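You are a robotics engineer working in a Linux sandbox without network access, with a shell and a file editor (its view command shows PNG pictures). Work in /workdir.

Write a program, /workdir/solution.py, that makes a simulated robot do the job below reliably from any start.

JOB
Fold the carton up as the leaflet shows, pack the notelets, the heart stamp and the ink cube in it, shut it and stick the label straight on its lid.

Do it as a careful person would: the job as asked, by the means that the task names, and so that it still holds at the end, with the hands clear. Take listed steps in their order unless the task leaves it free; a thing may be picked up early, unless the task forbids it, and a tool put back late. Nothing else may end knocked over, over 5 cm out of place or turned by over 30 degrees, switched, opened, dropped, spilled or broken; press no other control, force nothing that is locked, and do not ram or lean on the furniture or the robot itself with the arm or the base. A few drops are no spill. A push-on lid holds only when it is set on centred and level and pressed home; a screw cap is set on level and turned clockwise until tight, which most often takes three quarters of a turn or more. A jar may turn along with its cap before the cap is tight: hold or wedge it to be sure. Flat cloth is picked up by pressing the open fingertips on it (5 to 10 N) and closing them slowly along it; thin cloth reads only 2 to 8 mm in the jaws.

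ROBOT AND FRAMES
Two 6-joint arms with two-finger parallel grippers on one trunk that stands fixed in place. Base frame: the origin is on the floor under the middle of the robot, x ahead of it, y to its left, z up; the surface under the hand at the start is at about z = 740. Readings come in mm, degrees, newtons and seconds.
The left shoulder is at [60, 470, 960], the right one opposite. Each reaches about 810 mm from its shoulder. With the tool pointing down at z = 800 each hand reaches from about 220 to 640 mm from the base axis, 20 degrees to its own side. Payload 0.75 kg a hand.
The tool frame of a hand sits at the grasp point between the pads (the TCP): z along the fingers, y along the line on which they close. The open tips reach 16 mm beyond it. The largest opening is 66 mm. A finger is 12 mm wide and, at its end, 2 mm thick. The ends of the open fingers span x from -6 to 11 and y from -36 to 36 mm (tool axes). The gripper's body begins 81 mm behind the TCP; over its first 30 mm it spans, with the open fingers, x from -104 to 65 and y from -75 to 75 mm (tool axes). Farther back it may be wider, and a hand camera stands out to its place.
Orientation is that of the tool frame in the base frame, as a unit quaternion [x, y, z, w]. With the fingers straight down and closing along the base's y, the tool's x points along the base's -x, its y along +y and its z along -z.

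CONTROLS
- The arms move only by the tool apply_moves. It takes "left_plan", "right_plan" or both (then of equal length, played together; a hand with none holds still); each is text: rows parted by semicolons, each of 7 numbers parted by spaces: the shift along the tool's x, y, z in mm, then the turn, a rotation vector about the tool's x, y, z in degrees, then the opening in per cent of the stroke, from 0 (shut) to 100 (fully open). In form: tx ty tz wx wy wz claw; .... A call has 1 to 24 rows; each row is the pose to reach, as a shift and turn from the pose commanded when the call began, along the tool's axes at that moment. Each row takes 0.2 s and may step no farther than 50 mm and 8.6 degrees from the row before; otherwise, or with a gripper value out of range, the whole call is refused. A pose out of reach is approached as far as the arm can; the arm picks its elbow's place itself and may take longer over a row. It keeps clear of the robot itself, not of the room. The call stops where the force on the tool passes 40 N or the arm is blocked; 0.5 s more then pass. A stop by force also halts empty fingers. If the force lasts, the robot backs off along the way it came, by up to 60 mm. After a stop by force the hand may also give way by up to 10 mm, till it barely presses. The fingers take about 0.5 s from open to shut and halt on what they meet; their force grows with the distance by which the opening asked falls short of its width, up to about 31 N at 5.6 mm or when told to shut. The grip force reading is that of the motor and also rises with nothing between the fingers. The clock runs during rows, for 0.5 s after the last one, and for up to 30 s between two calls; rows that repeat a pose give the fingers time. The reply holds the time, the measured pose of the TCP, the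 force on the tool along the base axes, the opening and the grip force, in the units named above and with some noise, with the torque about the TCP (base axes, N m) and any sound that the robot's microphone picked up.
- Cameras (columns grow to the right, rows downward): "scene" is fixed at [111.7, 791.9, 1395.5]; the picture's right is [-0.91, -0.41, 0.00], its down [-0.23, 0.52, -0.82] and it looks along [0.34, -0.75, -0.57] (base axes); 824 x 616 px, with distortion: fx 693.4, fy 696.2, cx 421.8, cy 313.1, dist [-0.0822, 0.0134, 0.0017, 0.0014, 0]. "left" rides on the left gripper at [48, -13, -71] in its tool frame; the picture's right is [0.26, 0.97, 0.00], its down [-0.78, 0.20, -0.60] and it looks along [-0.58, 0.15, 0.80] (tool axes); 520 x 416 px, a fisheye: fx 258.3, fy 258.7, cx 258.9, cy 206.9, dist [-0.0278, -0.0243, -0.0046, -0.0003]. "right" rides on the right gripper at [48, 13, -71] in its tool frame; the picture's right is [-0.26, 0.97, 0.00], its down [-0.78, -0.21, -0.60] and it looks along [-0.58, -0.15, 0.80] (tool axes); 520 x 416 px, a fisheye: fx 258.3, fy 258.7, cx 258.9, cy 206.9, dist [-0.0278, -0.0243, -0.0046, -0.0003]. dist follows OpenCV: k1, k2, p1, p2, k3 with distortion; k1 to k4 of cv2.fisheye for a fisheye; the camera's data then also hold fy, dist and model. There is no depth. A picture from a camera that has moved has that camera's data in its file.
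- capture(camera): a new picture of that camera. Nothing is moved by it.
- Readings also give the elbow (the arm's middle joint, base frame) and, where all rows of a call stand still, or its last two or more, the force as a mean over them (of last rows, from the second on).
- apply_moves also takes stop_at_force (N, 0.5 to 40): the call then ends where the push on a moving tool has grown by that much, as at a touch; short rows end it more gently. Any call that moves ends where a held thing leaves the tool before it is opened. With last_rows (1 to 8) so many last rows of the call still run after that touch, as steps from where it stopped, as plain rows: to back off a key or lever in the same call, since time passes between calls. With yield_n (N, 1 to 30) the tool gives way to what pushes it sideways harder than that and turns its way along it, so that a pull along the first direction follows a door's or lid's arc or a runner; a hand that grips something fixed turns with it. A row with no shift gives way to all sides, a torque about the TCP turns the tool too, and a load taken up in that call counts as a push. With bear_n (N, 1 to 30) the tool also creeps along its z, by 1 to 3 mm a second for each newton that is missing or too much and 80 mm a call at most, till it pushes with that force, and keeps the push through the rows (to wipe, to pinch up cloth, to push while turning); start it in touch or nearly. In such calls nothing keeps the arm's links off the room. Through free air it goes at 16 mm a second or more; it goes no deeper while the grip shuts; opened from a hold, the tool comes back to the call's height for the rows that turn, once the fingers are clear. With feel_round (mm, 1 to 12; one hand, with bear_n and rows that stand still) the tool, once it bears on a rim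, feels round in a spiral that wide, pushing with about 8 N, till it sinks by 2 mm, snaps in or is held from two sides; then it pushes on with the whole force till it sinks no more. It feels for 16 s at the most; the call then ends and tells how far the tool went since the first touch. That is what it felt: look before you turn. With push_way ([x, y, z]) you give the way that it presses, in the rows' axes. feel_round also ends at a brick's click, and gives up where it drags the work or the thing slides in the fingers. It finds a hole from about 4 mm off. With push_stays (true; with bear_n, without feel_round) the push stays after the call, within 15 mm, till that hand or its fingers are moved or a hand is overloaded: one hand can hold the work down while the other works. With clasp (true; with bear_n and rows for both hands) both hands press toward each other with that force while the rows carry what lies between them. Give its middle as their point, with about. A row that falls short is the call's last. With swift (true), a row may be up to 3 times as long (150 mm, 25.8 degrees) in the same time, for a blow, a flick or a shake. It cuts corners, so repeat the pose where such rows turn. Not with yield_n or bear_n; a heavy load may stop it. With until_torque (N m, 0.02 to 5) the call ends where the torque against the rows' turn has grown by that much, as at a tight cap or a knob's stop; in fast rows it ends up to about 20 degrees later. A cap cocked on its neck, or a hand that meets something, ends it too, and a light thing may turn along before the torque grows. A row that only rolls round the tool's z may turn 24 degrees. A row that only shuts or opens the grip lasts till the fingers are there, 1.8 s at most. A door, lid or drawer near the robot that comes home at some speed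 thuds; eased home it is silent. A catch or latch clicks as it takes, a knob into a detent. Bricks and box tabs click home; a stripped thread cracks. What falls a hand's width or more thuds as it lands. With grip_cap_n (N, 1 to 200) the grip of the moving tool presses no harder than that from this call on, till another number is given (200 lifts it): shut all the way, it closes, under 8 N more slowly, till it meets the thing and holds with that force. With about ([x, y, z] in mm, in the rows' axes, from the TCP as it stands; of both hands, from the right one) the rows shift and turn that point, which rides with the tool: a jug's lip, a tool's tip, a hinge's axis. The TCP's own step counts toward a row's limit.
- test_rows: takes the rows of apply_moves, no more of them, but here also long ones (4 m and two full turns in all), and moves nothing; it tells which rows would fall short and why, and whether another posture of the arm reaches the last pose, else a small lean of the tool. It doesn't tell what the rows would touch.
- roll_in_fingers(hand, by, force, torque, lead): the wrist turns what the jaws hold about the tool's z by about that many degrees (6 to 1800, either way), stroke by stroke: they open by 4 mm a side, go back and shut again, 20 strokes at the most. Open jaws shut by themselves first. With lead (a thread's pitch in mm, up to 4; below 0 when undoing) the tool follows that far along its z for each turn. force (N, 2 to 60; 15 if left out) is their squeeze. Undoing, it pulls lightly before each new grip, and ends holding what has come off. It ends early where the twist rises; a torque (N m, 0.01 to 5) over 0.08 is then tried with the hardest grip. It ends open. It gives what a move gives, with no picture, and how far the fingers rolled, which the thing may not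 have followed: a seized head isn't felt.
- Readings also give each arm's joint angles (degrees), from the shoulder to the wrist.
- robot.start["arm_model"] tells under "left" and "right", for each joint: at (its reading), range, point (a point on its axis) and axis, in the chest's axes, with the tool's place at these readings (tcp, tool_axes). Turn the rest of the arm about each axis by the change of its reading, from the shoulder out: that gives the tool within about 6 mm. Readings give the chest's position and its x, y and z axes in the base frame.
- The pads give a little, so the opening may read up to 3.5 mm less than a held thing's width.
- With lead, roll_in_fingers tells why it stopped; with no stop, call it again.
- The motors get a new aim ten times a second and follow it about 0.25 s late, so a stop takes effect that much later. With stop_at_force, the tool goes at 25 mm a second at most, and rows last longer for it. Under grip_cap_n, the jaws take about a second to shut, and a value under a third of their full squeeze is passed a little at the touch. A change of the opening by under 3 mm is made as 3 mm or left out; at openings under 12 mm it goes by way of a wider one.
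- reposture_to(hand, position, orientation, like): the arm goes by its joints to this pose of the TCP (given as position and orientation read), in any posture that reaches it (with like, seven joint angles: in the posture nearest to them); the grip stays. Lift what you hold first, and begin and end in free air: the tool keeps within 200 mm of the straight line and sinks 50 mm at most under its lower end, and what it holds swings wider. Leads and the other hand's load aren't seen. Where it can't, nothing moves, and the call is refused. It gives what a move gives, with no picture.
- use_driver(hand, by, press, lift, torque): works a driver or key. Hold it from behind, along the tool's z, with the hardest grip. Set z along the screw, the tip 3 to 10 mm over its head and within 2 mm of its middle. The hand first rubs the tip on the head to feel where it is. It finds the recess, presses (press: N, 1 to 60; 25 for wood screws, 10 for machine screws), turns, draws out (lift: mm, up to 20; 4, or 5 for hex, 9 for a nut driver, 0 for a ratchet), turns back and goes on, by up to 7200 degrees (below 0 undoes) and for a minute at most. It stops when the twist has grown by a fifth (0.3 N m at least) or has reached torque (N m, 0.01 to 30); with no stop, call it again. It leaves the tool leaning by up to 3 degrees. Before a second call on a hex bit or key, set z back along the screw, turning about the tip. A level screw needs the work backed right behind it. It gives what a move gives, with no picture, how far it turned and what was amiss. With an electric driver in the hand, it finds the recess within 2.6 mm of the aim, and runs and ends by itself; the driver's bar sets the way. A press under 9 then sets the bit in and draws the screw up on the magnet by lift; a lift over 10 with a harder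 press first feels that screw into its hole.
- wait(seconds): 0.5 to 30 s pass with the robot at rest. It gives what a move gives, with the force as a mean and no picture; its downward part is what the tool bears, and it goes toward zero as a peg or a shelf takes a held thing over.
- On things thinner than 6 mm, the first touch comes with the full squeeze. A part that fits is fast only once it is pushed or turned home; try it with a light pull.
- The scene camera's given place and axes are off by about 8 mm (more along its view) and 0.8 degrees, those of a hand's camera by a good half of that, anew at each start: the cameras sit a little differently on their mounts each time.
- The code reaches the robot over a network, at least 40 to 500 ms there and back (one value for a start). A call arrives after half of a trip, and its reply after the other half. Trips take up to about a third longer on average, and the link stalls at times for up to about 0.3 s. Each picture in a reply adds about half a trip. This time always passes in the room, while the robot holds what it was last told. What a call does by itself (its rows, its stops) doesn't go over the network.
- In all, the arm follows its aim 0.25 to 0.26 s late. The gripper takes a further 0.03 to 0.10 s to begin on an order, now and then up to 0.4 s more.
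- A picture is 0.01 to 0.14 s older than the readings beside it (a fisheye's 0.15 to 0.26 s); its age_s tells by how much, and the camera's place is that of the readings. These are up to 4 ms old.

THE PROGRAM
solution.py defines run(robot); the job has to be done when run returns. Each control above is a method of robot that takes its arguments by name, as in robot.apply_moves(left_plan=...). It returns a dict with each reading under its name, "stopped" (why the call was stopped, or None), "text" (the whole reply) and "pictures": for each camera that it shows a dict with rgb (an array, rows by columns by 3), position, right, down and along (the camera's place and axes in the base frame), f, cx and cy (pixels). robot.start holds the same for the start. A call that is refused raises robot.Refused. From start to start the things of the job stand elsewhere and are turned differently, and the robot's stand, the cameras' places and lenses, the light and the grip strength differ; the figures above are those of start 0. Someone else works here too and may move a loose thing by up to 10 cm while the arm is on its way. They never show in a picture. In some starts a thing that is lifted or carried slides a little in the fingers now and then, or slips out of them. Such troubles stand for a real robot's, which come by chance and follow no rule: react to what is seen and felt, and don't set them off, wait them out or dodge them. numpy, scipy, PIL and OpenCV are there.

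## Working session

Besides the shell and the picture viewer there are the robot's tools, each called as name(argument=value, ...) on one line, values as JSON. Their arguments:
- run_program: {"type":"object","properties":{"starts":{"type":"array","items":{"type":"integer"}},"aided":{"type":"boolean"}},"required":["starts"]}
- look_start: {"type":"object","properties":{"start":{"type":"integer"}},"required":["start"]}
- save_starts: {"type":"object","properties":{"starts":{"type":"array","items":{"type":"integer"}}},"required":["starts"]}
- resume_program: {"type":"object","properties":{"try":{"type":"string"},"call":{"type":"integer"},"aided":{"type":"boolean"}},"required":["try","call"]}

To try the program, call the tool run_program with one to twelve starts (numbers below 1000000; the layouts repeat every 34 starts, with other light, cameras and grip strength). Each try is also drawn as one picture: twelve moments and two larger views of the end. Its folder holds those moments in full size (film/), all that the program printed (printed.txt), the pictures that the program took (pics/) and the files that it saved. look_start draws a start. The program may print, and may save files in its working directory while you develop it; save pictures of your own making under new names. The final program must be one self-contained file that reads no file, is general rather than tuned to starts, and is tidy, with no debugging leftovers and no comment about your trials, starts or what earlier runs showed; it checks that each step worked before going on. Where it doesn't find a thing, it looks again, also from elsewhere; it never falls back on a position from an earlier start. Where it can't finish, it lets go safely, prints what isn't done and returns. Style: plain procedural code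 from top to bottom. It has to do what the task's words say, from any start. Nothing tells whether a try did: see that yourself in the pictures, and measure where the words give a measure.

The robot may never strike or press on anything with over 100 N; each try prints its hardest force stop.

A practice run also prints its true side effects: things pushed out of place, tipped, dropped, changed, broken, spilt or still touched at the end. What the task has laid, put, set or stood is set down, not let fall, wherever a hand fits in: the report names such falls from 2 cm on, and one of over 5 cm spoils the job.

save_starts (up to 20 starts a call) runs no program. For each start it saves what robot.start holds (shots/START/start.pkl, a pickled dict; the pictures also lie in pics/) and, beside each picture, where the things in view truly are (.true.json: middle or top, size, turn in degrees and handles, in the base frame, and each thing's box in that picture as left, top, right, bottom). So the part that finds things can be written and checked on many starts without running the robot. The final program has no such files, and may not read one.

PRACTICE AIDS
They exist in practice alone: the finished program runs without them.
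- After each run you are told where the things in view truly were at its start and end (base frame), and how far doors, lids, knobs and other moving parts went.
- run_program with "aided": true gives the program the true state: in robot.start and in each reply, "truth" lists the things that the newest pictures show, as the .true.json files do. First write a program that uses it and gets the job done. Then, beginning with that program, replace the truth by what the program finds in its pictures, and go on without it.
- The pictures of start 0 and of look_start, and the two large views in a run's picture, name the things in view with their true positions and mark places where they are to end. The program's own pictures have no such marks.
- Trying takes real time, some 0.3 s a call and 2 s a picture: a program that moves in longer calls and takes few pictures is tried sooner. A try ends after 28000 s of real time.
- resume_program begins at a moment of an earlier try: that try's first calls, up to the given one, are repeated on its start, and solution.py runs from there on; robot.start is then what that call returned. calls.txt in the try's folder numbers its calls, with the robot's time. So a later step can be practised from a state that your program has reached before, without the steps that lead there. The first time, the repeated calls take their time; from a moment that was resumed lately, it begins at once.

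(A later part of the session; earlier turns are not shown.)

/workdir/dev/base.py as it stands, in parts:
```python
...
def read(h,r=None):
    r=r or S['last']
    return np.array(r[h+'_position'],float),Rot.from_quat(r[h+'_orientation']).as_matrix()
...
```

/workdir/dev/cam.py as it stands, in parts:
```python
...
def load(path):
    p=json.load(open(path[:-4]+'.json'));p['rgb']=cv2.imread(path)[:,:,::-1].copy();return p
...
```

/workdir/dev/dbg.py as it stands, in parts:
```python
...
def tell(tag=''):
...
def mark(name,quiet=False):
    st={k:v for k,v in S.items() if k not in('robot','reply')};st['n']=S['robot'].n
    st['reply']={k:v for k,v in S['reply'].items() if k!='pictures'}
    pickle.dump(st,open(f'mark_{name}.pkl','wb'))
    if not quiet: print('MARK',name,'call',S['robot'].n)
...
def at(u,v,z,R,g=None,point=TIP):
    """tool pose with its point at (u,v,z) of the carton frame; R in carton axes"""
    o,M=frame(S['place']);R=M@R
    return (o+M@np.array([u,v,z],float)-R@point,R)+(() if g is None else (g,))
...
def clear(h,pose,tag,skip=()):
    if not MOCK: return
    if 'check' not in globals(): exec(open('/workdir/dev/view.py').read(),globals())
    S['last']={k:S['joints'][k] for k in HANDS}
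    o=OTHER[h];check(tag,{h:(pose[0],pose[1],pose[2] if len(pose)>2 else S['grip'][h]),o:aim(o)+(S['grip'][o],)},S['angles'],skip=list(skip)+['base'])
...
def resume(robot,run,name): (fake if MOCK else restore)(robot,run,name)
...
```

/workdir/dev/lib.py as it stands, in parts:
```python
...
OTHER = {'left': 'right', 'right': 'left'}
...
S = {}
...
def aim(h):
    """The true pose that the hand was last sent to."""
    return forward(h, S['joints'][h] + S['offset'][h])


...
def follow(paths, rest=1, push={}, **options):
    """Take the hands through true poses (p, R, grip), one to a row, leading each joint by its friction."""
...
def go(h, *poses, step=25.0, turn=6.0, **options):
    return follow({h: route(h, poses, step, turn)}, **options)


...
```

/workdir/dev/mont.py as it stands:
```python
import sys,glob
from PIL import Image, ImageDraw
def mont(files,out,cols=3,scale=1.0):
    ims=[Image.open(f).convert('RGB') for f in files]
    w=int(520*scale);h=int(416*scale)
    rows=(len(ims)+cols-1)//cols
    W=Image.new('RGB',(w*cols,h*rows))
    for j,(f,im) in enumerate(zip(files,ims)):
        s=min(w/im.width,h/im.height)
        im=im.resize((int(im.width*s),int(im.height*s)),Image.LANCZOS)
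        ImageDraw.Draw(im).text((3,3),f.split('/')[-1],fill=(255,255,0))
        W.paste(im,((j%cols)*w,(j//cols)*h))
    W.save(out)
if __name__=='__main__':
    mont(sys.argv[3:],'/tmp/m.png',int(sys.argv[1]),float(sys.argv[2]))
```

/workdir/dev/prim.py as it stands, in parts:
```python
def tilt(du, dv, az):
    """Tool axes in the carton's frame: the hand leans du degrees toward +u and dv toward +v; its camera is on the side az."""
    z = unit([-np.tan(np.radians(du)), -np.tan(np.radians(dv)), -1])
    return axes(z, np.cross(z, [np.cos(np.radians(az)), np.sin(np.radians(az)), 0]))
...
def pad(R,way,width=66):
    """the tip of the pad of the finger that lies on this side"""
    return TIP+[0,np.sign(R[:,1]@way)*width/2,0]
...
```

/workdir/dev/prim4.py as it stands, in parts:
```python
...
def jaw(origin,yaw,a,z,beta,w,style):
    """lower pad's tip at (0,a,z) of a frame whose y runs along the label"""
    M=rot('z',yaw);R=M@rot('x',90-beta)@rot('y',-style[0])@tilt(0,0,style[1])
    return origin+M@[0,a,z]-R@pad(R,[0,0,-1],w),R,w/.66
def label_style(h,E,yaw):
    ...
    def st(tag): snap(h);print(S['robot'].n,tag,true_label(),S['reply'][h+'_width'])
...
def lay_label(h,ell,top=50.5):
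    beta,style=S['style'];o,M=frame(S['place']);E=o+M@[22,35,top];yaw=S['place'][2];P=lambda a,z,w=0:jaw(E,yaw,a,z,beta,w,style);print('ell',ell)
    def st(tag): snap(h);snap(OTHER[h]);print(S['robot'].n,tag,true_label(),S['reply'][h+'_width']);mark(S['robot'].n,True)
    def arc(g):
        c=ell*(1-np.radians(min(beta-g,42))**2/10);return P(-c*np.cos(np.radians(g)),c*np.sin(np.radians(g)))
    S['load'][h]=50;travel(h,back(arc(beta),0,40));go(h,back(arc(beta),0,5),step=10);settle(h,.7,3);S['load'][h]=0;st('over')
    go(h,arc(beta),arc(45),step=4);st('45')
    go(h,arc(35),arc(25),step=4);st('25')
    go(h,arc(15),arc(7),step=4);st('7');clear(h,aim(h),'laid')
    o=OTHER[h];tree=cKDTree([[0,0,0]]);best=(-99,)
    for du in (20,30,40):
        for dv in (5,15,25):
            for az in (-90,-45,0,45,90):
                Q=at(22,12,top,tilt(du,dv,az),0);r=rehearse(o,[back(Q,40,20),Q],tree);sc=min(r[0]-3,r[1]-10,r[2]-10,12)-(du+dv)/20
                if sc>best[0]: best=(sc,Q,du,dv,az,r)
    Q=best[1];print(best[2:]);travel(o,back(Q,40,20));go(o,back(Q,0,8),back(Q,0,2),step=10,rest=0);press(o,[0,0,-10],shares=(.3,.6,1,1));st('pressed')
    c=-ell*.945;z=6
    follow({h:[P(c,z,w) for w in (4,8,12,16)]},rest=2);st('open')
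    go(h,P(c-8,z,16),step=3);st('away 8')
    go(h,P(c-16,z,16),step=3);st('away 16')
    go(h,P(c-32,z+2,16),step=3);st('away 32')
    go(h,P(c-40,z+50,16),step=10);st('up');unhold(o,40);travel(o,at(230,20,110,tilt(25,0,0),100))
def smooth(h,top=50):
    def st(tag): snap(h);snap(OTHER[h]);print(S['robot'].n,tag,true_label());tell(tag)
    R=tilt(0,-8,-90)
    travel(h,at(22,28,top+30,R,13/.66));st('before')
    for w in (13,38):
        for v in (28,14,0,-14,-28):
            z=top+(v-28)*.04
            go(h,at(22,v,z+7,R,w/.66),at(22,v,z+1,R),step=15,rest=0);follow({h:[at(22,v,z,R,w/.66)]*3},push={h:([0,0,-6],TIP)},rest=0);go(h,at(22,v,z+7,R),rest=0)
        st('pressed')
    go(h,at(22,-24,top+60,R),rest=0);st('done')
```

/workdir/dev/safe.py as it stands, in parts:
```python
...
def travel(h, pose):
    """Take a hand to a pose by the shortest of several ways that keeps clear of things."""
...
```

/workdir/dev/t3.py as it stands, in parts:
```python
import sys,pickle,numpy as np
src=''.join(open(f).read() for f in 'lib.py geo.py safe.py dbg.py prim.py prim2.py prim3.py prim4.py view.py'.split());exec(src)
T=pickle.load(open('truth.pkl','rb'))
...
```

```bash
cd /workdir/dev; python3 - <<'E'
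s=open('prim4.py').read()
i=s.index("    o=OTHER[h];tree=cKDTree([[0,0,0]]);best=(-99,)\n    for du in (20,30,40)")
j=s.index("def smooth")
new='''    a=-ell*.945
    follow({h:[P(a,6.5,w) for w in (5,12,18,24)]},rest=1);st('open')
    def Q(b,w,a=a+25,z=0):
        return jaw(E,yaw,a-w*np.sin(np.radians(b)),z-w*np.cos(np.radians(b)),b,w,style)
    go(h,Q(98,24,z=3),rest=0,turn=5);clear(h,aim(h),'upright');st('upright')
    UP=pad(Q(98,24)[1],M[:,1],24)
    follow({h:[Q(98,24)]*3},push={h:([0,0,-8],UP)},rest=0);st('pressed')
    for ws in ((28,32,36),(40,44,48),(54,60,66)):
        follow({h:[Q(98,w) for w in ws]},push={h:([0,0,-8],UP)},rest=0);st('w %d'%ws[-1]);tell()
    clear(h,aim(h),'wide')
    go(h,Q(98,66,z=8),step=4);st('up 8')
    go(h,Q(98,66,z=40),step=10);st('up 40');tell()
'''
open('prim4.py','w').write(s[:i]+new+s[j:])
E
cat > e31.py <<'E'
def run(robot):
    resume(robot,'059_start11','label');A=S['angles'];S['place']=np.array([351,82,-89.])+S['bias']
    travel('right',at(230,20,110,tilt(25,0,0),100))
    lay_label('left',57);mark('laid');smooth('left');mark('smooth')
E
./b e31.py 11 30
```

```text
573 over (array([378., 384., 815.]), -123.0, 0, [815.0, 816.0]) 0.0
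576 45 (array([378., 384., 815.]), -123.0, 0, [815.0, 816.0]) 0.0
579 25 (array([378., 384., 815.]), -123.0, 0, [815.0, 816.0]) 0.0
582 7 (array([378., 384., 815.]), -123.0, 0, [815.0, 816.0]) 0.0
laid | L lim 20 plat 42 table 86 out -17 q67 -33 81 -3 | R lim 52 plat 152 table 147 out 0 q109 31 42 -75 | hands 58
585 open (array([378., 384., 815.]), -123.0, 0, [815.0, 816.0]) 24.000239999999998
upright | L lim 11 plat 103 table 95 out -17 q44 -5 101 -31 | R lim 52 plat 152 table 147 out 0 q109 31 42 -75 | hands 39
588 upright (array([378., 384., 815.]), -123.0, 0, [815.0, 816.0]) 24.000239999999998
591 pressed (array([378., 384., 815.]), -123.0, 0, [815.0, 816.0]) 24.000239999999998
594 w 36 (array([378., 384., 815.]), -123.0, 0, [815.0, 816.0]) 35.999700000000004
[594]  |  | [362  33 741] -90 t0 | L[ 22.  -47.3  58. ] e[-0. -0. -0.] w36
597 w 48 (array([378., 384., 815.]), -123.0, 0, [815.0, 816.0]) 47.99982000000001
[597]  |  | [362  33 741] -90 t0 | L[ 22.  -65.2  60.5] e[ 0. -0. -0.] w48
600 w 66 (array([378., 384., 815.]), -123.0, 0, [815.0, 816.0]) 66.0
[600]  |  | [362  33 741] -90 t0 | L[ 22.  -91.9  64.3] e[ 0.  0. -0.] w66
wide | L lim 19 plat 38 table 98 out -17 q60 -3 95 -25 | R lim 52 plat 152 table 147 out 0 q109 31 42 -75 | hands 67
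603 up 8 (array([378., 384., 815.]), -123.0, 0, [815.0, 816.0]) 66.0
606 up 40 (array([378., 384., 815.]), -123.0, 0, [815.0, 816.0]) 66.0
[606]  |  | [362  33 741] -90 t0 |
MARK laid call 606
609 before (array([378., 384., 815.]), -123.0, 0, [815.0, 816.0])
[609] before |  | [362  33 741] -90 t0 | L[22. 28. 80.] e[0. 0. 0.] w13
626 pressed (array([378., 384., 815.]), -123.0, 0, [815.0, 816.0])
[626] pressed |  | [362  33 741] -90 t0 | L[ 22.  -28.   54.8] e[-0.  0.  0.] w13
643 pressed (array([378., 384., 815.]), -123.0, 0, [815.0, 816.0])
[643] pressed |  | [362  33 741] -90 t0 | L[ 22.  -28.   54.8] e[-0.  0. -0.] w38
646 done (array([378., 384., 815.]), -123.0, 0, [815.0, 816.0])
[646] done |  | [362  33 741] -90 t0 |
MARK smooth call 646
start 11 time 81 calls 78
```

```bash
cd /workdir/dev; sed -i 's/R@pad(R,\[0,0,-1\],w),R,w\/.66/R@pad(R,-M[:,1],w),R,w\/.66/' prim4.py; ./b e31.py 11 30 | grep -v array
```

```text
laid | L lim 20 plat 42 table 86 out -17 q67 -33 81 -3 | R lim 52 plat 152 table 147 out 0 q109 31 42 -75 | hands 58
upright | L lim 6 plat 121 table 91 out -17 q35 -6 105 -34 lid:3 | R lim 52 plat 152 table 147 out 0 q109 31 42 -75 | hands 38
[594]  |  | [362  33 741] -90 t0 | L[ 22.  -11.7  53. ] e[ 0.  0. -0.] w36
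[597]  |  | [362  33 741] -90 t0 | L[ 22.  -17.6  53.8] e[ 0. -0. -0.] w48
[600]  |  | [362  33 741] -90 t0 | L[ 22.  -26.5  55.1] e[ 0. -0. -0.] w66
wide | L lim 10 plat 100 table 88 out -17 q44 -5 101 -32 lid:1 | R lim 52 plat 152 table 147 out 0 q109 31 42 -75 | hands 39
[606]  |  | [362  33 741] -90 t0 | L[ 22.  -26.5  95.1] e[ 0.  0. -0.] w66
MARK laid call 606
[609] before |  | [362  33 741] -90 t0 | L[22. 28. 80.] e[ 0. -0. -0.] w13
[626] pressed |  | [362  33 741] -90 t0 | L[ 22.  -28.   54.8] e[-0. -0. -0.] w13
[643] pressed |  | [362  33 741] -90 t0 | L[ 22.  -28.   54.8] e[-0.  0. -0.] w38
[646] done |  | [362  33 741] -90 t0 |
MARK smooth call 646
start 11 time 81 calls 78
```

resume_program(try="059_start11", call=568, aided=true)

```text
start 11: the program ran to its end; ended at 1006 s after 81 calls; force stops 0; side effects: none; picture: runs/062_start11/film.png
truly, at the start (base frame, mm): carton middle [362.0, 33.0, 741.0], turned -90.0 degrees; notelets middle [407.0, -319.0, 755.0], turned -87.0 degrees; carton inside top [366.0, 33.0, 742.0], turned -90.0 degrees; heart stamp middle [497.0, -330.0, 757.0], turned -98.0 degrees; ink cube middle [577.0, -316.0, 755.0], turned -85.0 degrees; label middle [378.0, 384.0, 815.0], turned -123.0 degrees; carton left outer wall middle [362.0, 134.0, 741.0], turned to -0.0 degrees (shut 90.0, open 0.0); carton left front ear middle [292.0, 126.0, 741.0], turned to -0.0 degrees (shut 90.0, open 0.0); carton left wall top middle [362.0, 162.0, 741.0], turned to -0.0 degrees (shut 90.0, open 0.0); carton front wall middle [291.0, 33.0, 741.0], turned to 0.0 degrees (shut 90.0, open 0.0); carton left inner wall middle [362.0, 188.0, 741.0], turned to -0.0 degrees (shut 90.0, open 0.0); carton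 left back ear middle [431.0, 126.0, 741.0], turned to 0.0 degrees (shut 90.0, open 0.0); carton back wall middle [433.0, 33.0, 741.0], turned to -0.0 degrees (shut 90.0, open 0.0); carton right front ear middle [292.0, -60.0, 741.0], turned to -0.0 degrees (shut 90.0, open 0.0); carton left lid wing middle [504.0, 119.0, 741.0], turned to 0.0 degrees (shut 90.0, open 0.0); carton right outer wall middle [362.0, -68.0, 741.0], turned to -0.0 degrees (shut 90.0, open 0.0)
truly, at the end (base frame, mm): label middle [366.0, 63.0, 790.0], turned -89.0 degrees; carton lid middle [363.0, 79.0, 789.0], turned to 91.5 degrees (shut 90.0, open 0.0); carton right wall top middle [364.0, 5.0, 791.0], turned to 86.9 degrees (shut 90.0, open 0.0); carton front wall middle [316.0, 78.0, 766.0], turned to 89.4 degrees (shut 90.0, open 0.0); carton tuck flap middle [318.0, 78.0, 765.0], turned to 88.0 degrees (shut 90.0, open 0.0); carton right inner wall middle [364.0, 8.0, 767.0], turned to 92.3 degrees (shut 90.0, open 0.0); carton right outer wall middle [364.0, 3.0, 766.0], turned to 89.5 degrees (shut 90.0, open 0.0); carton left wall top middle [362.0, 152.0, 791.0], turned to 94.7 degrees (shut 90.0, open 0.0); carton back wall middle [408.0, 79.0, 766.0], turned to 91.1 degrees (shut 90.0, open 0.0); carton left lid wing middle [362.0, 147.0, 771.0], turned to 88.8 degrees (shut 90.0, open 0.0); carton left inner wall middle [362.0, 150.0, 766.0], turned to 84.5 degrees (shut 90.0, open 0.0); carton left outer wall middle [362.0, 155.0, 766.0], turned to 89.5 degrees (shut 90.0, open 0.0); gift box parts board middle [492.0, -320.0, 743.0], turned -91.0 degrees; label feeder middle [418.0, 358.0, 777.0], turned -123.0 degrees; gift box leaflet middle [728.0, 76.0, 873.0],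 turned -101.0 degrees
truly, parts that move: carton left outer wall turns from 90 (shut) to 0 (open) degrees: -0 at the start, -0 to 89.5 on the way, 89.5 at the end; carton left front ear turns from 90 (shut) to 0 (open) degrees: -0 at the start, -0 to 89.4 on the way, 89.4 at the end; carton left wall top turns from 90 (shut) to 0 (open) degrees: -0 at the start, -0 to 94.8 on the way, 94.7 at the end; carton front wall turns from 90 (shut) to 0 (open) degrees: 0 at the start, 0 to 89.4 on the way, 89.4 at the end; carton left inner wall turns from 90 (shut) to 0 (open) degrees: -0 at the start, -0 to 84.5 on the way, 84.5 at the end; carton left back ear turns from 90 (shut) to 0 (open) degrees: 0 at the start, 0 to 0 on the way, 0 at the end; carton back wall turns from 90 (shut) to 0 (open) degrees: -0 at the start, -0 to 91.5 on the way, 91.1 at the end; carton right front ear turns from 90 (shut) to 0 (open) degrees: -0 at the start, -0 to 89.4 on the way, 89.4 at the end
ell 57
576 over (array([370.,  63., 823.]), -89.0, 63, [792.0, 854.0]) 0.3
579 45 (array([365.,  63., 816.]), -89.0, 44, [792.0, 841.0]) 0.3
582 25 (array([360.,  63., 809.]), -89.0, 27, [792.0, 826.0]) 0.3
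585 7 (array([358.,  62., 800.]), -88.0, 6, [789.0, 810.0]) 0.3
588 open (array([358.,  62., 799.]), -88.0, 2, [790.0, 809.0]) 23.5
591 upright (array([363.,  62., 801.]), -88.0, 2, [790.0, 812.0]) 23.5
594 pressed (array([364.,  61., 800.]), -87.0, 3, [789.0, 810.0]) 23.1
597 w 36 (array([362.,  60., 791.]), -87.0, 3, [789.0, 792.0]) 35.7
[597]  | B=91 F=89 Lfe=89 Lin=84 Lwing=89 Lout=90 Ltop=95 lid=92 Rin=92 Rwing=89 Rout=90 Rtop=87 tuck=88 | [359.2  75.8 -88.1] | L[24.1 -7.5 53.1] e[2.1 4.2 0.1] w36
600 w 48 (array([365.,  60., 791.]), -88.0, 3, [789.0, 792.0]) 48.3
[600]  |  | [362.   76.  -88.6] | L[ 23.9 -11.7  54.1] e[1.9 5.9 0.2] w48
603 w 66 (array([368.,  61., 791.]), -88.0, 3, [789.0, 792.0]) 66.0
[603]  | Rfe=89 | [365.   77.  -88.6] | L[ 22.5 -18.7  54.9] e[ 0.5  7.8 -0.2] w66
606 up 8 (array([368.,  61., 791.]), -88.0, 3, [790.0, 792.0]) 66.0
609 up 40 (array([368.,  61., 791.]), -88.0, 3, [790.0, 792.0]) 66.0
[609]  |  | [365.   77.  -88.6] | L[ 21.6 -26.1  94.5] e[-0.4  0.4 -0.6] w66
MARK laid call 609
612 before (array([368.,  61., 791.]), -88.0, 3, [790.0, 792.0])
[612] before |  | [365.   77.  -88.6] | L[21.2 28.4 80.5] e[-0.8  0.4  0.5] w13
629 pressed (array([366.,  63., 790.]), -88.0, 3, [788.0, 792.0])
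[629] pressed |  | [363.2  78.2 -88.8] | L[ 21.3 -29.1  54.5] e[-0.7 -1.1 -0.3] w13
646 pressed (array([366.,  63., 790.]), -89.0, 3, [788.0, 792.0])
[646] pressed |  | [363.   78.8 -89.3] | L[ 22.2 -29.4  54.1] e[ 0.2 -1.4 -0.7] w38
649 done (array([366.,  63., 790.]), -89.0, 3, [788.0, 792.0])
[649] done |  | [363.   78.8 -89.3] |
MARK smooth call 649
```

View /workdir/runs/062_start11/film.png

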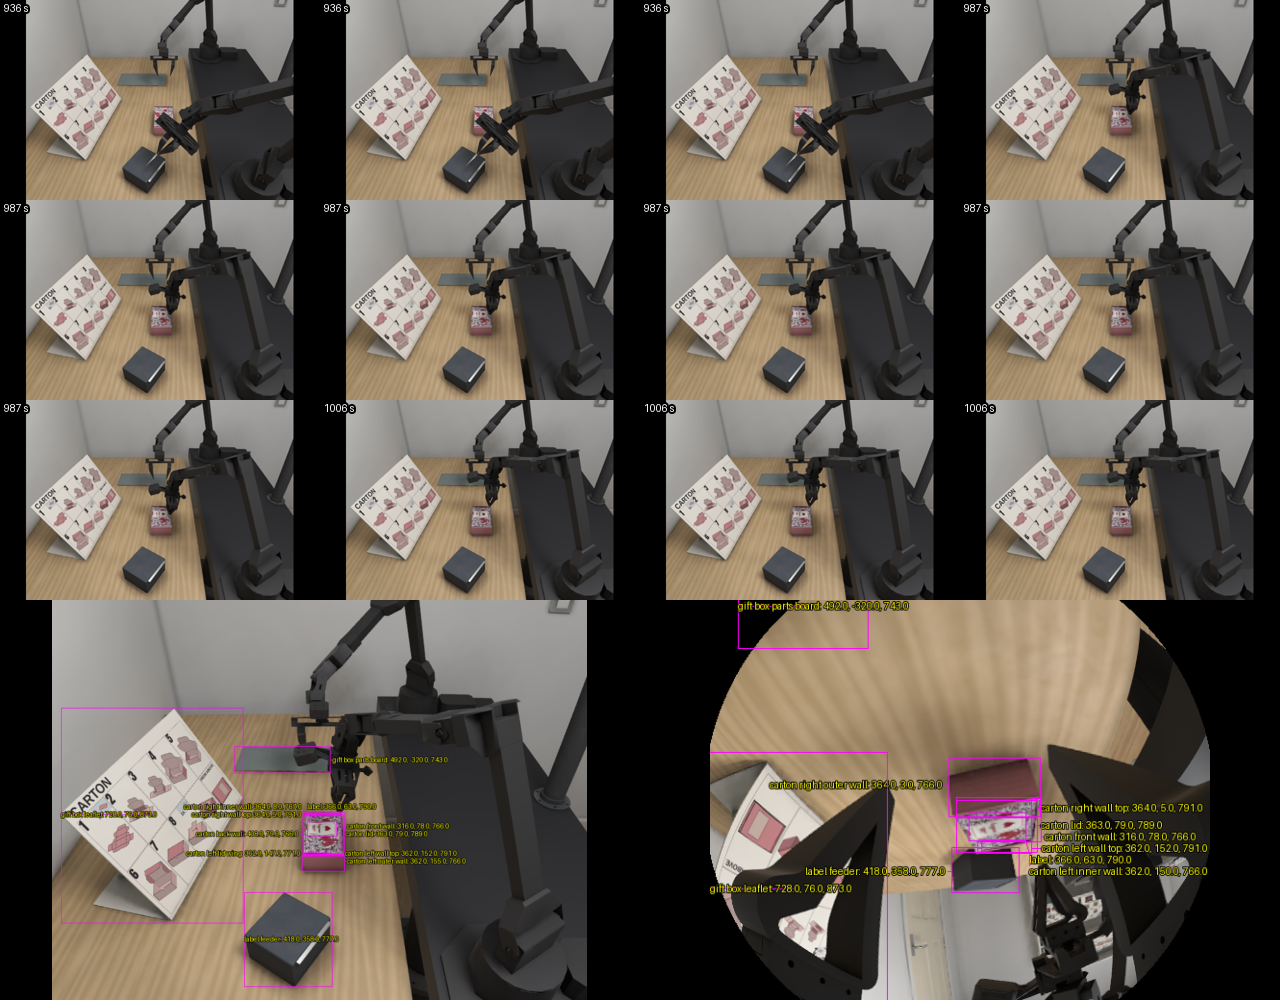

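```bash
cd /workdir; ls runs/062_start11/pics | tail -80 | tr '\n' ' '; python3 -c "
import pickle
T=pickle.load(open('dev/truth.pkl','rb'))
for k,v in T[11].items():
    if 'label' in k or k=='carton' or 'inside' in k or 'place' in k or 'leaf' in k or 'board' in k: print(k,v)
print(list(T[11]))
"
```

```text
641_left.json 641_left.png 648_left.json 648_left.png 649_right.json 649_right.png 651_left.json 651_left.png 652_right.json 652_right.png 654_left.json 654_left.png 655_right.json 655_right.png 657_left.json 657_left.png 658_right.json 658_right.png 660_left.json 660_left.png 661_right.json 661_right.png 663_left.json 663_left.png 664_right.json 664_right.png 666_left.json 666_left.png 667_right.json 667_right.png 669_left.json 669_left.png 670_right.json 670_right.png 672_left.json 672_left.png 673_right.json 673_right.png 675_left.json 675_left.png 676_right.json 676_right.png 678_left.json 678_left.png 679_right.json 679_right.png 681_left.json 681_left.png 682_right.json 682_right.png 684_left.json 684_left.png 685_right.json 685_right.png 702_left.json 702_left.png 703_right.json 703_right.png 719_left.json 719_left.png 720_right.json 720_right.png 722_left.json 722_left.png 723_right.json 723_right.png carton {'name': 'carton', 'centre': [362.0, 33.0, 741.0], 'size': [151.0, 92.0, 2.0], 'yaw': -90.0, 'tilt': 0, 'foot_top_z': [740.0, 742.0], 'box': [134, 32, 268, 134]}
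carton inside {'name': 'carton inside', 'top': [366.0, 33.0, 742.0], 'size': [112.0, 66.0], 'yaw': -90.0}
label {'name': 'label', 'centre': [378.0, 384.0, 815.0], 'size': [48.0, 70.0, 0.0], 'yaw': -123.0, 'tilt': 0, 'foot_top_z': [815.0, 816.0], 'box': [419, 157, 461, 209]}
['carton', 'notelets', 'carton inside', 'heart stamp', 'ink cube', 'label', 'carton left outer wall', 'carton left front ear', 'carton left wall top', 'carton front wall', 'carton left inner wall', 'carton left back ear', 'carton back wall', 'carton right front ear', 'carton left lid wing', 'carton right outer wall']
```

```bash
cd /workdir; python3 - <<'E'
import cv2,numpy as np
a=cv2.imread('runs/062_start11/pics/723_right.png');b=cv2.imread('runs/062_start11/pics/722_left.png');c=cv2.imread('runs/062_start11/pics/670_right.png');d=cv2.imread('runs/062_start11/pics/667_right.png')
im=np.vstack([np.hstack([a,b]),np.hstack([d,c])]);cv2.imwrite('/tmp/m.png',cv2.resize(im,None,fx=1.4,fy=1.4))
E
ls /workdir /workdir/start0 /workdir/start0/pics; ls /tmp/*.png
```

```text
/workdir:
dev
pics
runs
shots
solution.py
start0

/workdir/start0:
pics

/workdir/start0/pics:
000_left.json
000_left.png
000_right.json
000_right.png
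000_scene.json
000_scene.png
/tmp/leaf.png
/tmp/m.png
/tmp/sheet0.png
/tmp/sheet1.png
/tmp/sheet2.png
```

View /tmp/m.png

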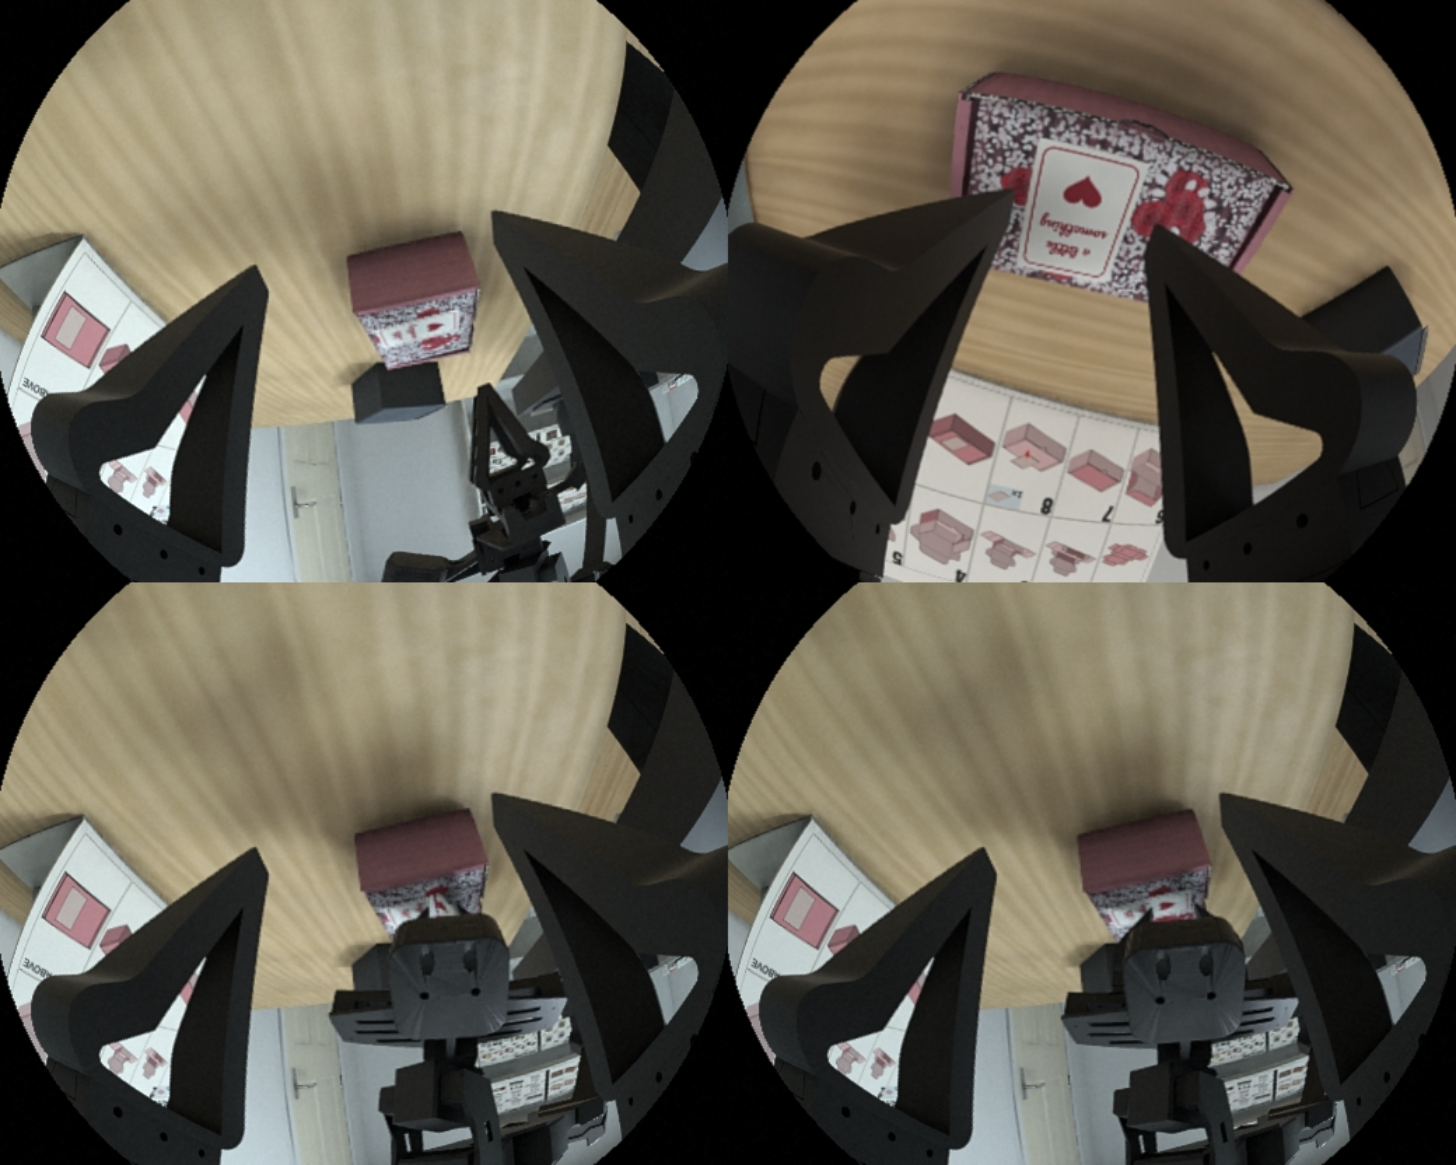

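View /tmp/leaf.png

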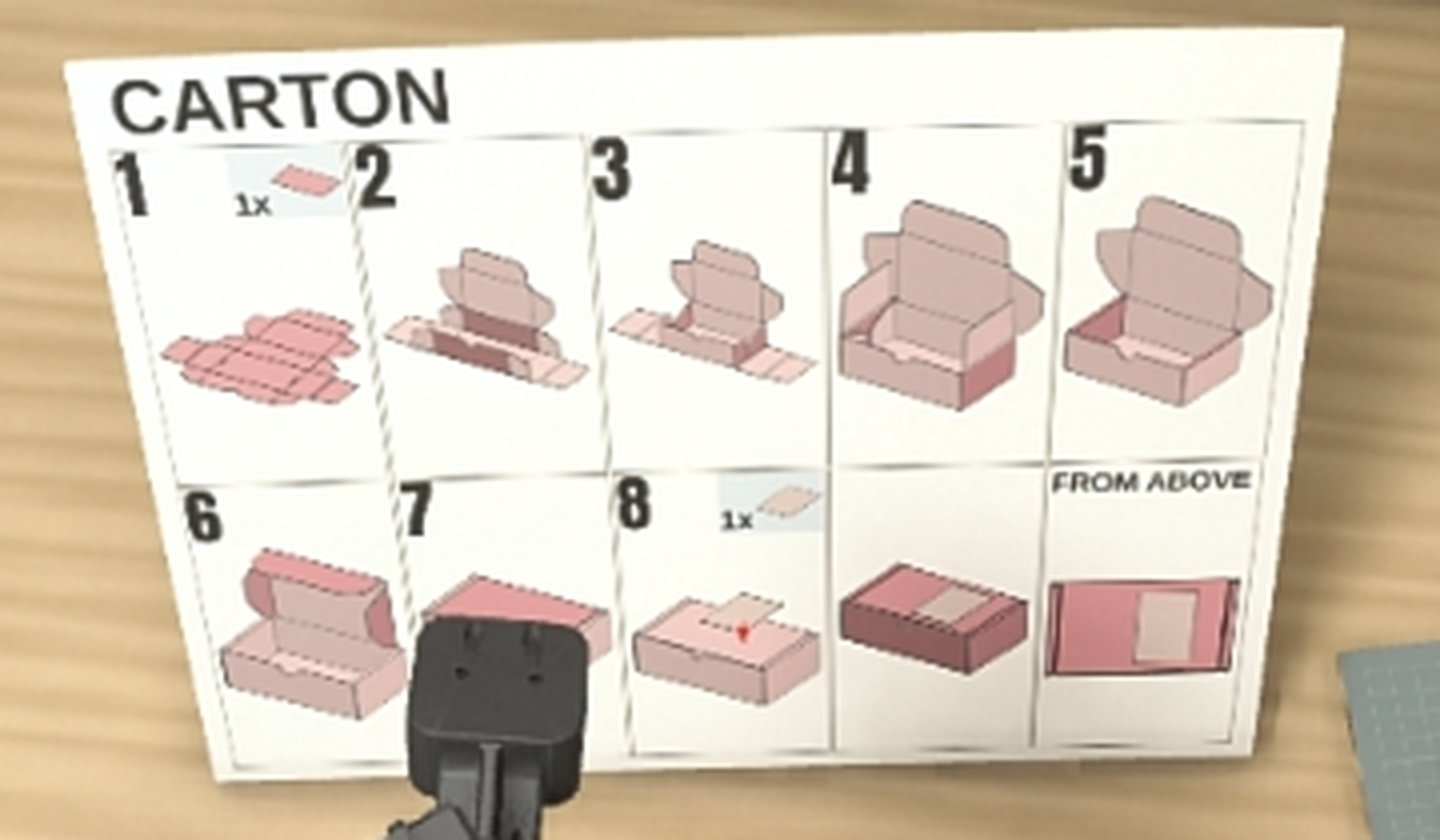

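```bash
cd /workdir/dev; cat top.py cam.py trk.py t3.py | cut -c1-220; ls ../shots | tr '\n' ' '; ls ../shots/11/pics; python3 -c "
import json
j=json.load(open('/workdir/shots/11/pics/000_scene.true.json'));print(type(j));print([t['name'] for t in (j['things'] if isinstance(j,dict) else j)])
import cv2
for i in range(3): print(cv2.imread('/tmp/sheet%d.png'%i).shape)"; ls ../runs/*/seen_*.pkl | tr '\n' ' '
```

```text
from cam import *
import glob
ims=[]
for i in range(34):
    p=load(glob.glob(f'/workdir/shots/{i}/pics/*scene.png')[0])
    s=0.3
    y,x=np.meshgrid(np.arange(560,-640,-1/s),np.arange(900,150,-1/s))
    m=proj(p,np.stack([x,y,0*x+740],-1)).astype('float32')
    im=cv2.remap(cv2.GaussianBlur(p['rgb'],(0,0),.7),m[...,0],m[...,1],1)[:,:,::-1].copy()
    for xx in (200,300,400,500,600,700): 
        r=int((900-xx)*s);im[r,::4]=(0,255,255) if xx!=600 else (0,0,255)
    im[::4,int(560*s)]=(0,255,255)
    cv2.putText(im,str(i),(4,16),0,.55,(0,0,255),2);ims.append(im)
ims+=[ims[0]*0]
W=np.vstack([np.hstack(ims[k*5:k*5+5]) for k in range(7)]);cv2.imwrite('/tmp/m.png',W)
import json,numpy as np,cv2
from scipy.spatial.transform import Rotation as Rot
from scipy.optimize import least_squares
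np.set_printoptions(precision=2,suppress=True,linewidth=200)
def load(path):
    p=json.load(open(path[:-4]+'.json'));p['rgb']=cv2.imread(path)[:,:,::-1].copy();return p
def cam_pose(p): return np.array(p['position'],float),np.array([p['right'],p['down'],p['along']],float).T
def proj_cam(p,X):
    k=p['dist']
    if p['model']=='fisheye':
        r=np.hypot(X[...,0],X[...,1])+1e-9;t=np.arctan2(r,X[...,2]);t2=t*t
        s=t*(1+t2*(k[0]+t2*(k[1]+t2*(k[2]+t2*k[3]))))/r
        x,y=X[...,0]*s,X[...,1]*s
    else:
        a,b=X[...,0]/X[...,2],X[...,1]/X[...,2];r2=a*a+b*b;s=1+r2*(k[0]+r2*(k[1]+r2*k[4]))
        x=a*s+2*k[2]*a*b+k[3]*(r2+2*a*a);y=b*s+k[2]*(r2+2*b*b)+2*k[3]*a*b
    return np.stack([p['f']*x+p['cx'],p['fy']*y+p['cy']],-1)
def proj(p,X,pose=None):
    c,R=pose or cam_pose(p);return proj_cam(p,(X-c)@R)
def frame(c,yaw): return np.array([c[0],c[1],740.]),Rot.from_euler('z',yaw,degrees=True).as_matrix()
def pnp(p,X,px,pose=None):
    c,R=pose or cam_pose(p)
    f=lambda q:(proj(p,X,(c+q[:3],Rot.from_rotvec(q[3:]/100).as_matrix()@R))-px).ravel()
    s=least_squares(f,np.zeros(6));q=s.x
    return (c+q[:3],Rot.from_rotvec(q[3:]/100).as_matrix()@R),s.fun,np.r_[q[:3],np.degrees(q[3:]/100)]
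def rectify(p,pose,F,lim=(-200,200,-120,250),s=4,z=1.5):
    u,v=np.meshgrid(np.arange(lim[0],lim[1],1/s),np.arange(lim[3],lim[2],-1/s))
    X=np.stack([u,v,u*0+z],-1)@F[1].T+F[0]
    m=proj(p,X,pose).astype('float32')
    return cv2.remap(p['rgb'],m[...,0],m[...,1],cv2.INTER_CUBIC)
def rays(p,px):
    px=np.asarray(px,float);x=(px[...,0]-p['cx'])/p['f'];y=(px[...,1]-p['cy'])/p['fy'];k=p['dist']
    if p['model']=='fisheye':
        d=np.hypot(x,y)+1e-9;t=d.copy()
        for i in range(20):
            t2=t*t;t=d/(1+t2*(k[0]+t2*(k[1]+t2*(k[2]+t2*k[3]))))
        return np.stack([x/d*np.sin(t),y/d*np.sin(t),np.cos(t)],-1)
    a=cv2.undistortPoints(px.reshape(-1,1,2),np.array([[p['f'],0,p['cx']],[0,p['fy'],p['cy']],[0,0,1]]),np.array(k,float)).reshape(px.shape)
    a=np.concatenate([a,np.ones(a.shape[:-1]+(1,))],-1);return a/np.linalg.norm(a,axis=-1,keepdims=True)
from cam import *
HALF=[(0,-86),(6,-88),(10.5,-92),(12,-95.5),(73.4,-95.5),(74,-93.5),(92,-93.5),(114.5,-79),(114.5,-53),(111,-49),(110,-46.5),(125.7,-46.5),(126,-44),(131,-43.3),(179,-41),
 (179,41),(131,43.3),(126,44),(125.7,46.5),(110,46.5),(111,49),(114.5,53),(114.5,79),(92,93.5),(74,93.5),(70,96),(69,98),(76,99),(90,107),(100,118),(107,130),(109.5,140),(109.5,164),(67.5,180),(67.5,185),(63,185.5),(63,2
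def outline(half=HALF,step=4):
    P=np.array(half+[(-u,v) for u,v in half[-2:0:-1]],float)
    X=[];N=[];I=[]
    for i,(a,b) in enumerate(zip(P,np.roll(P,-1,0))):
        L=np.linalg.norm(b-a)
        if L<7: continue
        n=int(L//step)
        for t in (np.arange(n)+.5)/n:
            X.append(a+t*(b-a));N.append([(b-a)[1]/L,-(b-a)[0]/L]);I.append(i)
    return np.array(X),np.array(N),np.array(I)
def feats(p):
    f=p['rgb'].astype('float32');s=f.sum(2)+30
    return cv2.GaussianBlur((f[...,2]+.35*f[...,0]-1.35*f[...,1])/s,(0,0),.7),cv2.GaussianBlur(f.mean(2),(0,0),.7)
def samp(im,m): return cv2.remap(im,m[...,0].astype('float32'),m[...,1].astype('float32'),cv2.INTER_LINEAR,borderValue=0)
def track(p,F,pose,X2,N2,rads=(25,25,14,8,4,3)):
    pk,lum=feats(p)
    X=np.c_[X2,np.full(len(X2),1.2)]@F[1].T+F[0];N=np.c_[N2,np.zeros(len(X2))]@F[1].T
    Tn=np.cross([0,0,1],N)
    for rad in rads:
        a=proj(p,X,pose);t=proj(p,X+Tn,pose)-a;n=np.stack([t[:,1],-t[:,0]],1);n/=np.linalg.norm(n,axis=1)[:,None]
        n*=np.sign(((proj(p,X+N,pose)-a)*n).sum(1))[:,None]
        s=np.arange(-rad-3,rad+3.1,.5)
        m=a[:,None]+s[None,:,None]*n[:,None]
        v=samp(pk,m);l=samp(lum,m)
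        k=np.r_[np.ones(5),0,-np.ones(5)]/5
        g=cv2.filter2D(v,-1,k[None]);lmin=cv2.erode(l,np.ones((1,17)))
        g[lmin<75]=0;g[:,:6]=0;g[:,-6:]=0
        j=g.argmax(1);i=np.arange(len(j));gm=g[i,j];ok=(gm>.035)&(j>6)&(j<len(s)-7)
        j=np.clip(j,1,len(s)-2)
        off=s[j]+.5*np.clip((g[i,j-1]-g[i,j+1])/(2*(g[i,j-1]-2*g[i,j]+g[i,j+1])-1e-9),-1,1)
        e=a+off[:,None]*n
        c,R=pose
        if ok.sum()<20: return pose,ok,e,n,np.array([99.])
        f=lambda q:np.r_[((proj(p,X[ok],(c+q[:3],Rot.from_rotvec(q[3:]/100).as_matrix()@R))-e[ok])*n[ok]).sum(1),q*rad*.01]
        sol=least_squares(f,np.zeros(6),loss='cauchy',f_scale=max(.5,rad/5));q=sol.x
        pose=(c+q[:3],Rot.from_rotvec(q[3:]/100).as_matrix()@R)
    return pose,ok,e,n,sol.fun[:-6]
def true_frame(truth):
    T={t['name']:t for t in truth}
    K={'carton':(0,0),'carton front wall':(0,-46),'carton back wall':(0,46),'carton lid':(0,96),'carton tuck flap':(0,185.5)}
    for s,n in((1,'right'),(-1,'left')):
        for k,(u,v) in {'back ear':(73.4,71.4),'front ear':(73.4,-71.4),'inner wall':(130.6,0),'wall top':(125.7,0),'outer wall':(75.7,0),'lid wing':(67.5,140)}.items(): K[f'carton {n} {k}']=(s*u,v)
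    A=np.array([K[n] for n in T if n in K],float);B=np.array([T[n].get('pivot',T[n]['centre'])[:2] for n in T if n in K])
    a=(A-A.mean(0))@[1,1j];b=(B-B.mean(0))@[1,1j];yaw=np.angle((b*a.conj()).sum());c=B.mean(0)@[1,1j]-np.exp(1j*yaw)*(A.mean(0)@[1,1j])
    return frame((c.real,c.imag),np.degrees(yaw))
def draw(p,F,pose,X2,ok=None):
    im=cv2.resize(p['rgb'],None,fx=2,fy=2,interpolation=cv2.INTER_CUBIC)
    a=proj(p,np.c_[X2,np.full(len(X2),1.2)]@F[1].T+F[0],pose)
    for i,q in enumerate(a): cv2.circle(im,(int(q[0]*2+1),int(q[1]*2+1)),1,(0,0,255) if ok is None or ok[i] else (255,0,0),-1)
    return im
import sys,pickle,numpy as np
src=''.join(open(f).read() for f in 'lib.py geo.py safe.py dbg.py prim.py prim2.py prim3.py prim4.py view.py'.split());exec(src)
T=pickle.load(open('truth.pkl','rb'))
offline(11,(340,10,-90));S['joints']['right']=posture('right',np.array([300,-400,1000.]),DOWN)
far=cKDTree([[0,0,0]]);o,M=frame(S['place'])
S['model']['left']['range'][3:]=[[-190,190],[-105,126],[-190,190]]
for n in (11,13,21):
    l=T[n]['label'];E=np.array(l['centre'])-35*rot('z',l['yaw'])[:,1]
    for beta in (55,70):
      for lam in (-45,-30,-15,0,15,30,45):
        f=lambda P:' '.join('%4.0f'%x for x in posture('left',*P[:2])[3:]) if posture('left',*P[:2]) is not None else 'none'
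        print(n,beta,'%3d'%lam,' | '.join([f(jaw(E,l['yaw'],a,z,beta,0,(lam,180))) for a,z in [(-6,-10),(32,75)]]+[f(jaw(o+M@[22,35,51],-90,a,z,beta,0,(lam,180))) for a,z in [(-30,80),(-80,15)]]))
0 1 10 11 12 13 14 15 16 17 18 19 2 20 21 22 23 24 25 26 27 28 29 3 30 31 32 33 4 5 6 7 8 9 000_left.json
000_left.png
000_left.true.json
000_right.json
000_right.png
000_right.true.json
000_scene.json
000_scene.png
000_scene.true.json
<class 'dict'>
['carton', 'notelets', 'carton inside', 'heart stamp', 'ink cube', 'label', 'carton left outer wall', 'carton left front ear', 'carton left wall top', 'carton front wall', 'carton left inner wall', 'carton left back ear', 'carton back wall', 'carton right front ear', 'carton left lid wing', 'carton right outer wall']
(924, 1648, 3)
(924, 1648, 3)
(924, 1648, 3)
../runs/034_start11/seen_e2.pkl ../runs/034_start11/seen_e4.pkl ../runs/034_start11/seen_w0.pkl ../runs/034_start11/seen_w1.pkl ../runs/035_start11/seen_e2.pkl ../runs/035_start11/seen_e4.pkl ../runs/035_start11/seen_l_in.pkl ../runs/035_start11/seen_l_up.pkl ../runs/035_start11/seen_r_in.pkl ../runs/035_start11/seen_r_up.pkl ../runs/035_start11/seen_w1.pkl ../runs/036_start11/seen_l_in.pkl ../runs/036_start11/seen_l_up.pkl ../runs/036_start11/seen_r_in.pkl ../runs/036_start11/seen_r_up.pkl ../runs/037_start11/seen_l_up.pkl ../runs/037_start11/seen_r_up.pkl ../runs/038_start11/seen_l_in.pkl ../runs/038_start11/seen_l_up.pkl ../runs/038_start11/seen_r_up.pkl ../runs/039_start11/seen_l_in.pkl ../runs/040_start11/seen_l_in.pkl ../runs/041_start11/seen_l_in.pkl ../runs/041_start11/seen_l_up.pkl ../runs/041_start11/seen_r_up.pkl ../runs/044_start11/seen_l_in.pkl ../runs/044_start11/seen_r_in.pkl ../runs/046_start11/seen_l_in.pkl ../runs/046_start11/seen_r_in.pkl ../runs/047_start11/seen_r_in.pkl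 ../runs/048_start11/seen_r_in.pkl ../runs/049_start11/seen_r_in.pkl ../runs/050_start11/seen_r_wing.pkl ../runs/053_start11/seen_l_wing.pkl ../runs/053_start11/seen_r_wing.pkl ../runs/053_start11/seen_tuck.pkl ../runs/054_start11/seen_packed.pkl ../runs/054_start11/seen_shut.pkl ../runs/055_start11/seen_shut.pkl ../runs/056_start11/seen_shut.pkl 
```

View /tmp/sheet0.png

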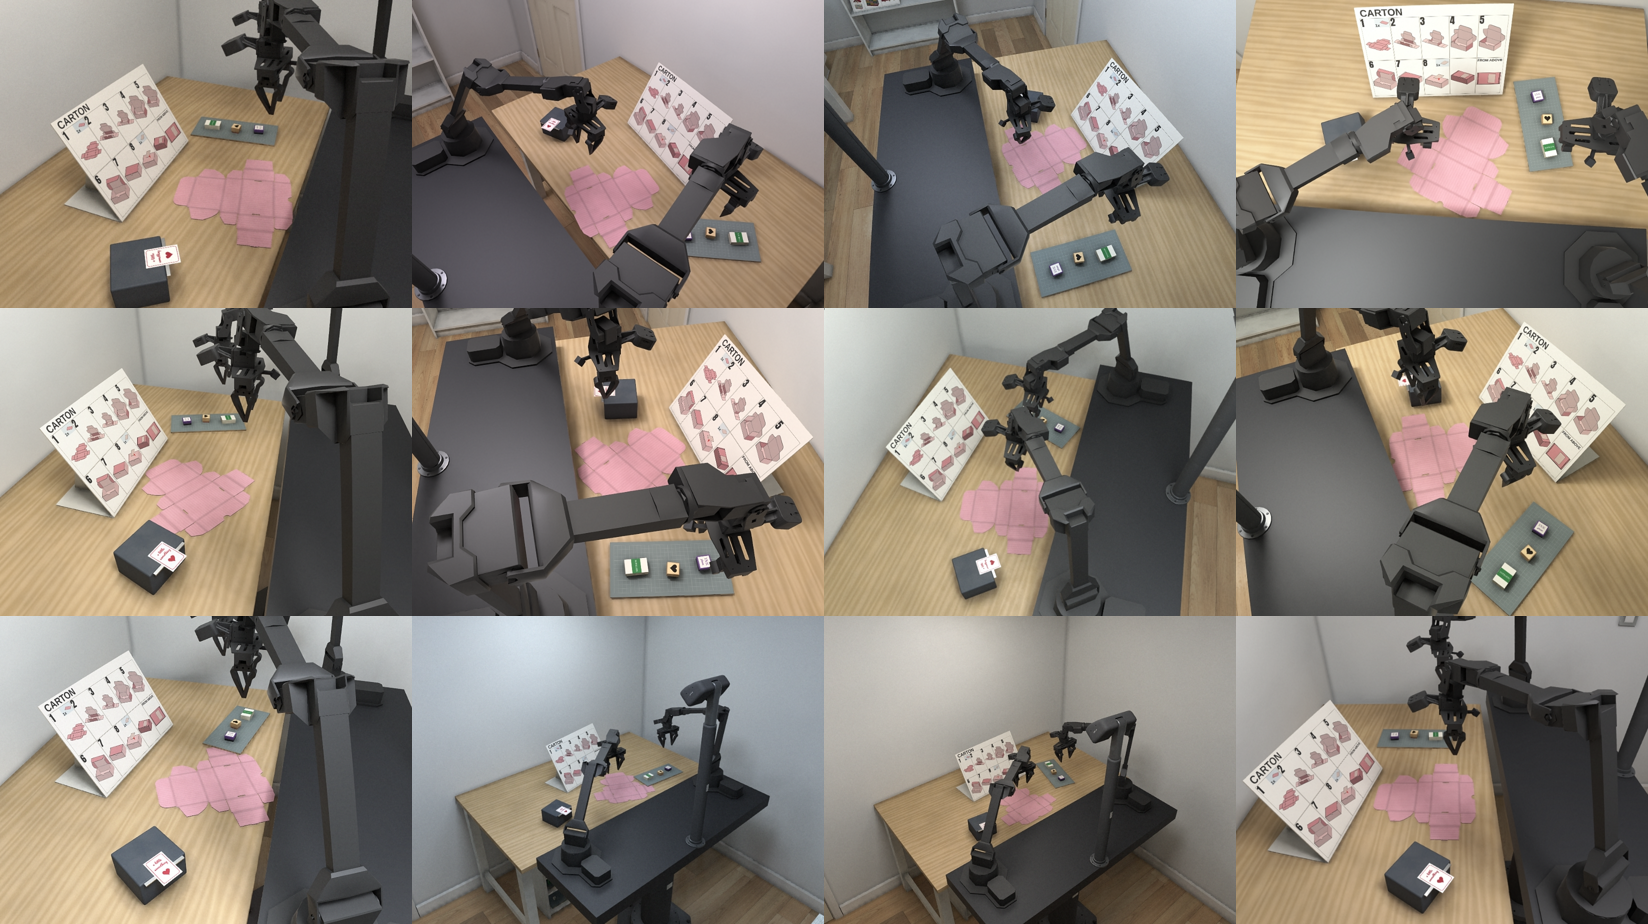

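```bash
cd /workdir; python3 dev/mont.py 4 0.75 $(for i in 0 3 8 22 26 31; do echo shots/$i/pics/000_left.png shots/$i/pics/000_right.png; done); python3 - <<'E'
import pickle,numpy as np
for i in range(0,34,3):
    s=pickle.load(open(f'/workdir/shots/{i}/start.pkl','rb'));print(i,s['left_position'],s['right_position'],s['chest position'],np.round(s['arm_model']['left']['point'][1]))
E
```

```text
0 [275.7, 87.0, 1055.5] [376.4, -235.7, 1037.1] [-0.1, -0.0, 959.9] [ 60. 470.   0.]
3 [347.0, 60.0, 973.0] [347.3, -337.3, 1043.9] [-0.0, 0.0, 960.1] [ 60. 470.   0.]
6 [328.5, 129.3, 1013.6] [338.0, -98.3, 997.9] [-0.2, 0.0, 960.1] [ 60. 470.   0.]
9 [351.6, 7.6, 978.7] [370.8, -430.8, 979.5] [0.1, -0.2, 960.2] [ 60. 470.   0.]
12 [287.6, -12.9, 948.5] [295.0, -358.5, 1003.4] [-0.0, 0.1, 960.0] [ 60. 470.   0.]
15 [381.8, 167.7, 970.3] [350.7, -227.0, 1058.1] [-0.1, 0.1, 959.9] [ 60. 470.   0.]
18 [331.5, 120.2, 993.8] [304.7, -179.5, 1079.5] [0.2, -0.0, 959.9] [ 60. 470.   0.]
21 [342.9, 81.2, 991.2] [363.4, -204.8, 993.6] [0.1, 0.1, 960.0] [ 60. 470.   0.]
24 [281.2, 64.0, 1077.6] [431.0, -404.0, 974.2] [0.1, -0.1, 960.0] [ 60. 470.   0.]
27 [287.3, -6.0, 948.4] [410.8, -410.8, 1049.9] [-0.0, 0.1, 960.0] [ 60. 470.   0.]
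30 [327.0, 133.2, 1055.6] [324.6, -137.4, 987.5] [0.1, -0.2, 960.1] [ 60. 470.   0.]
33 [283.1, -50.9, 947.8] [326.0, -413.0, 982.3] [0.2, 0.0, 960.1] [ 60. 470.   0.]
```

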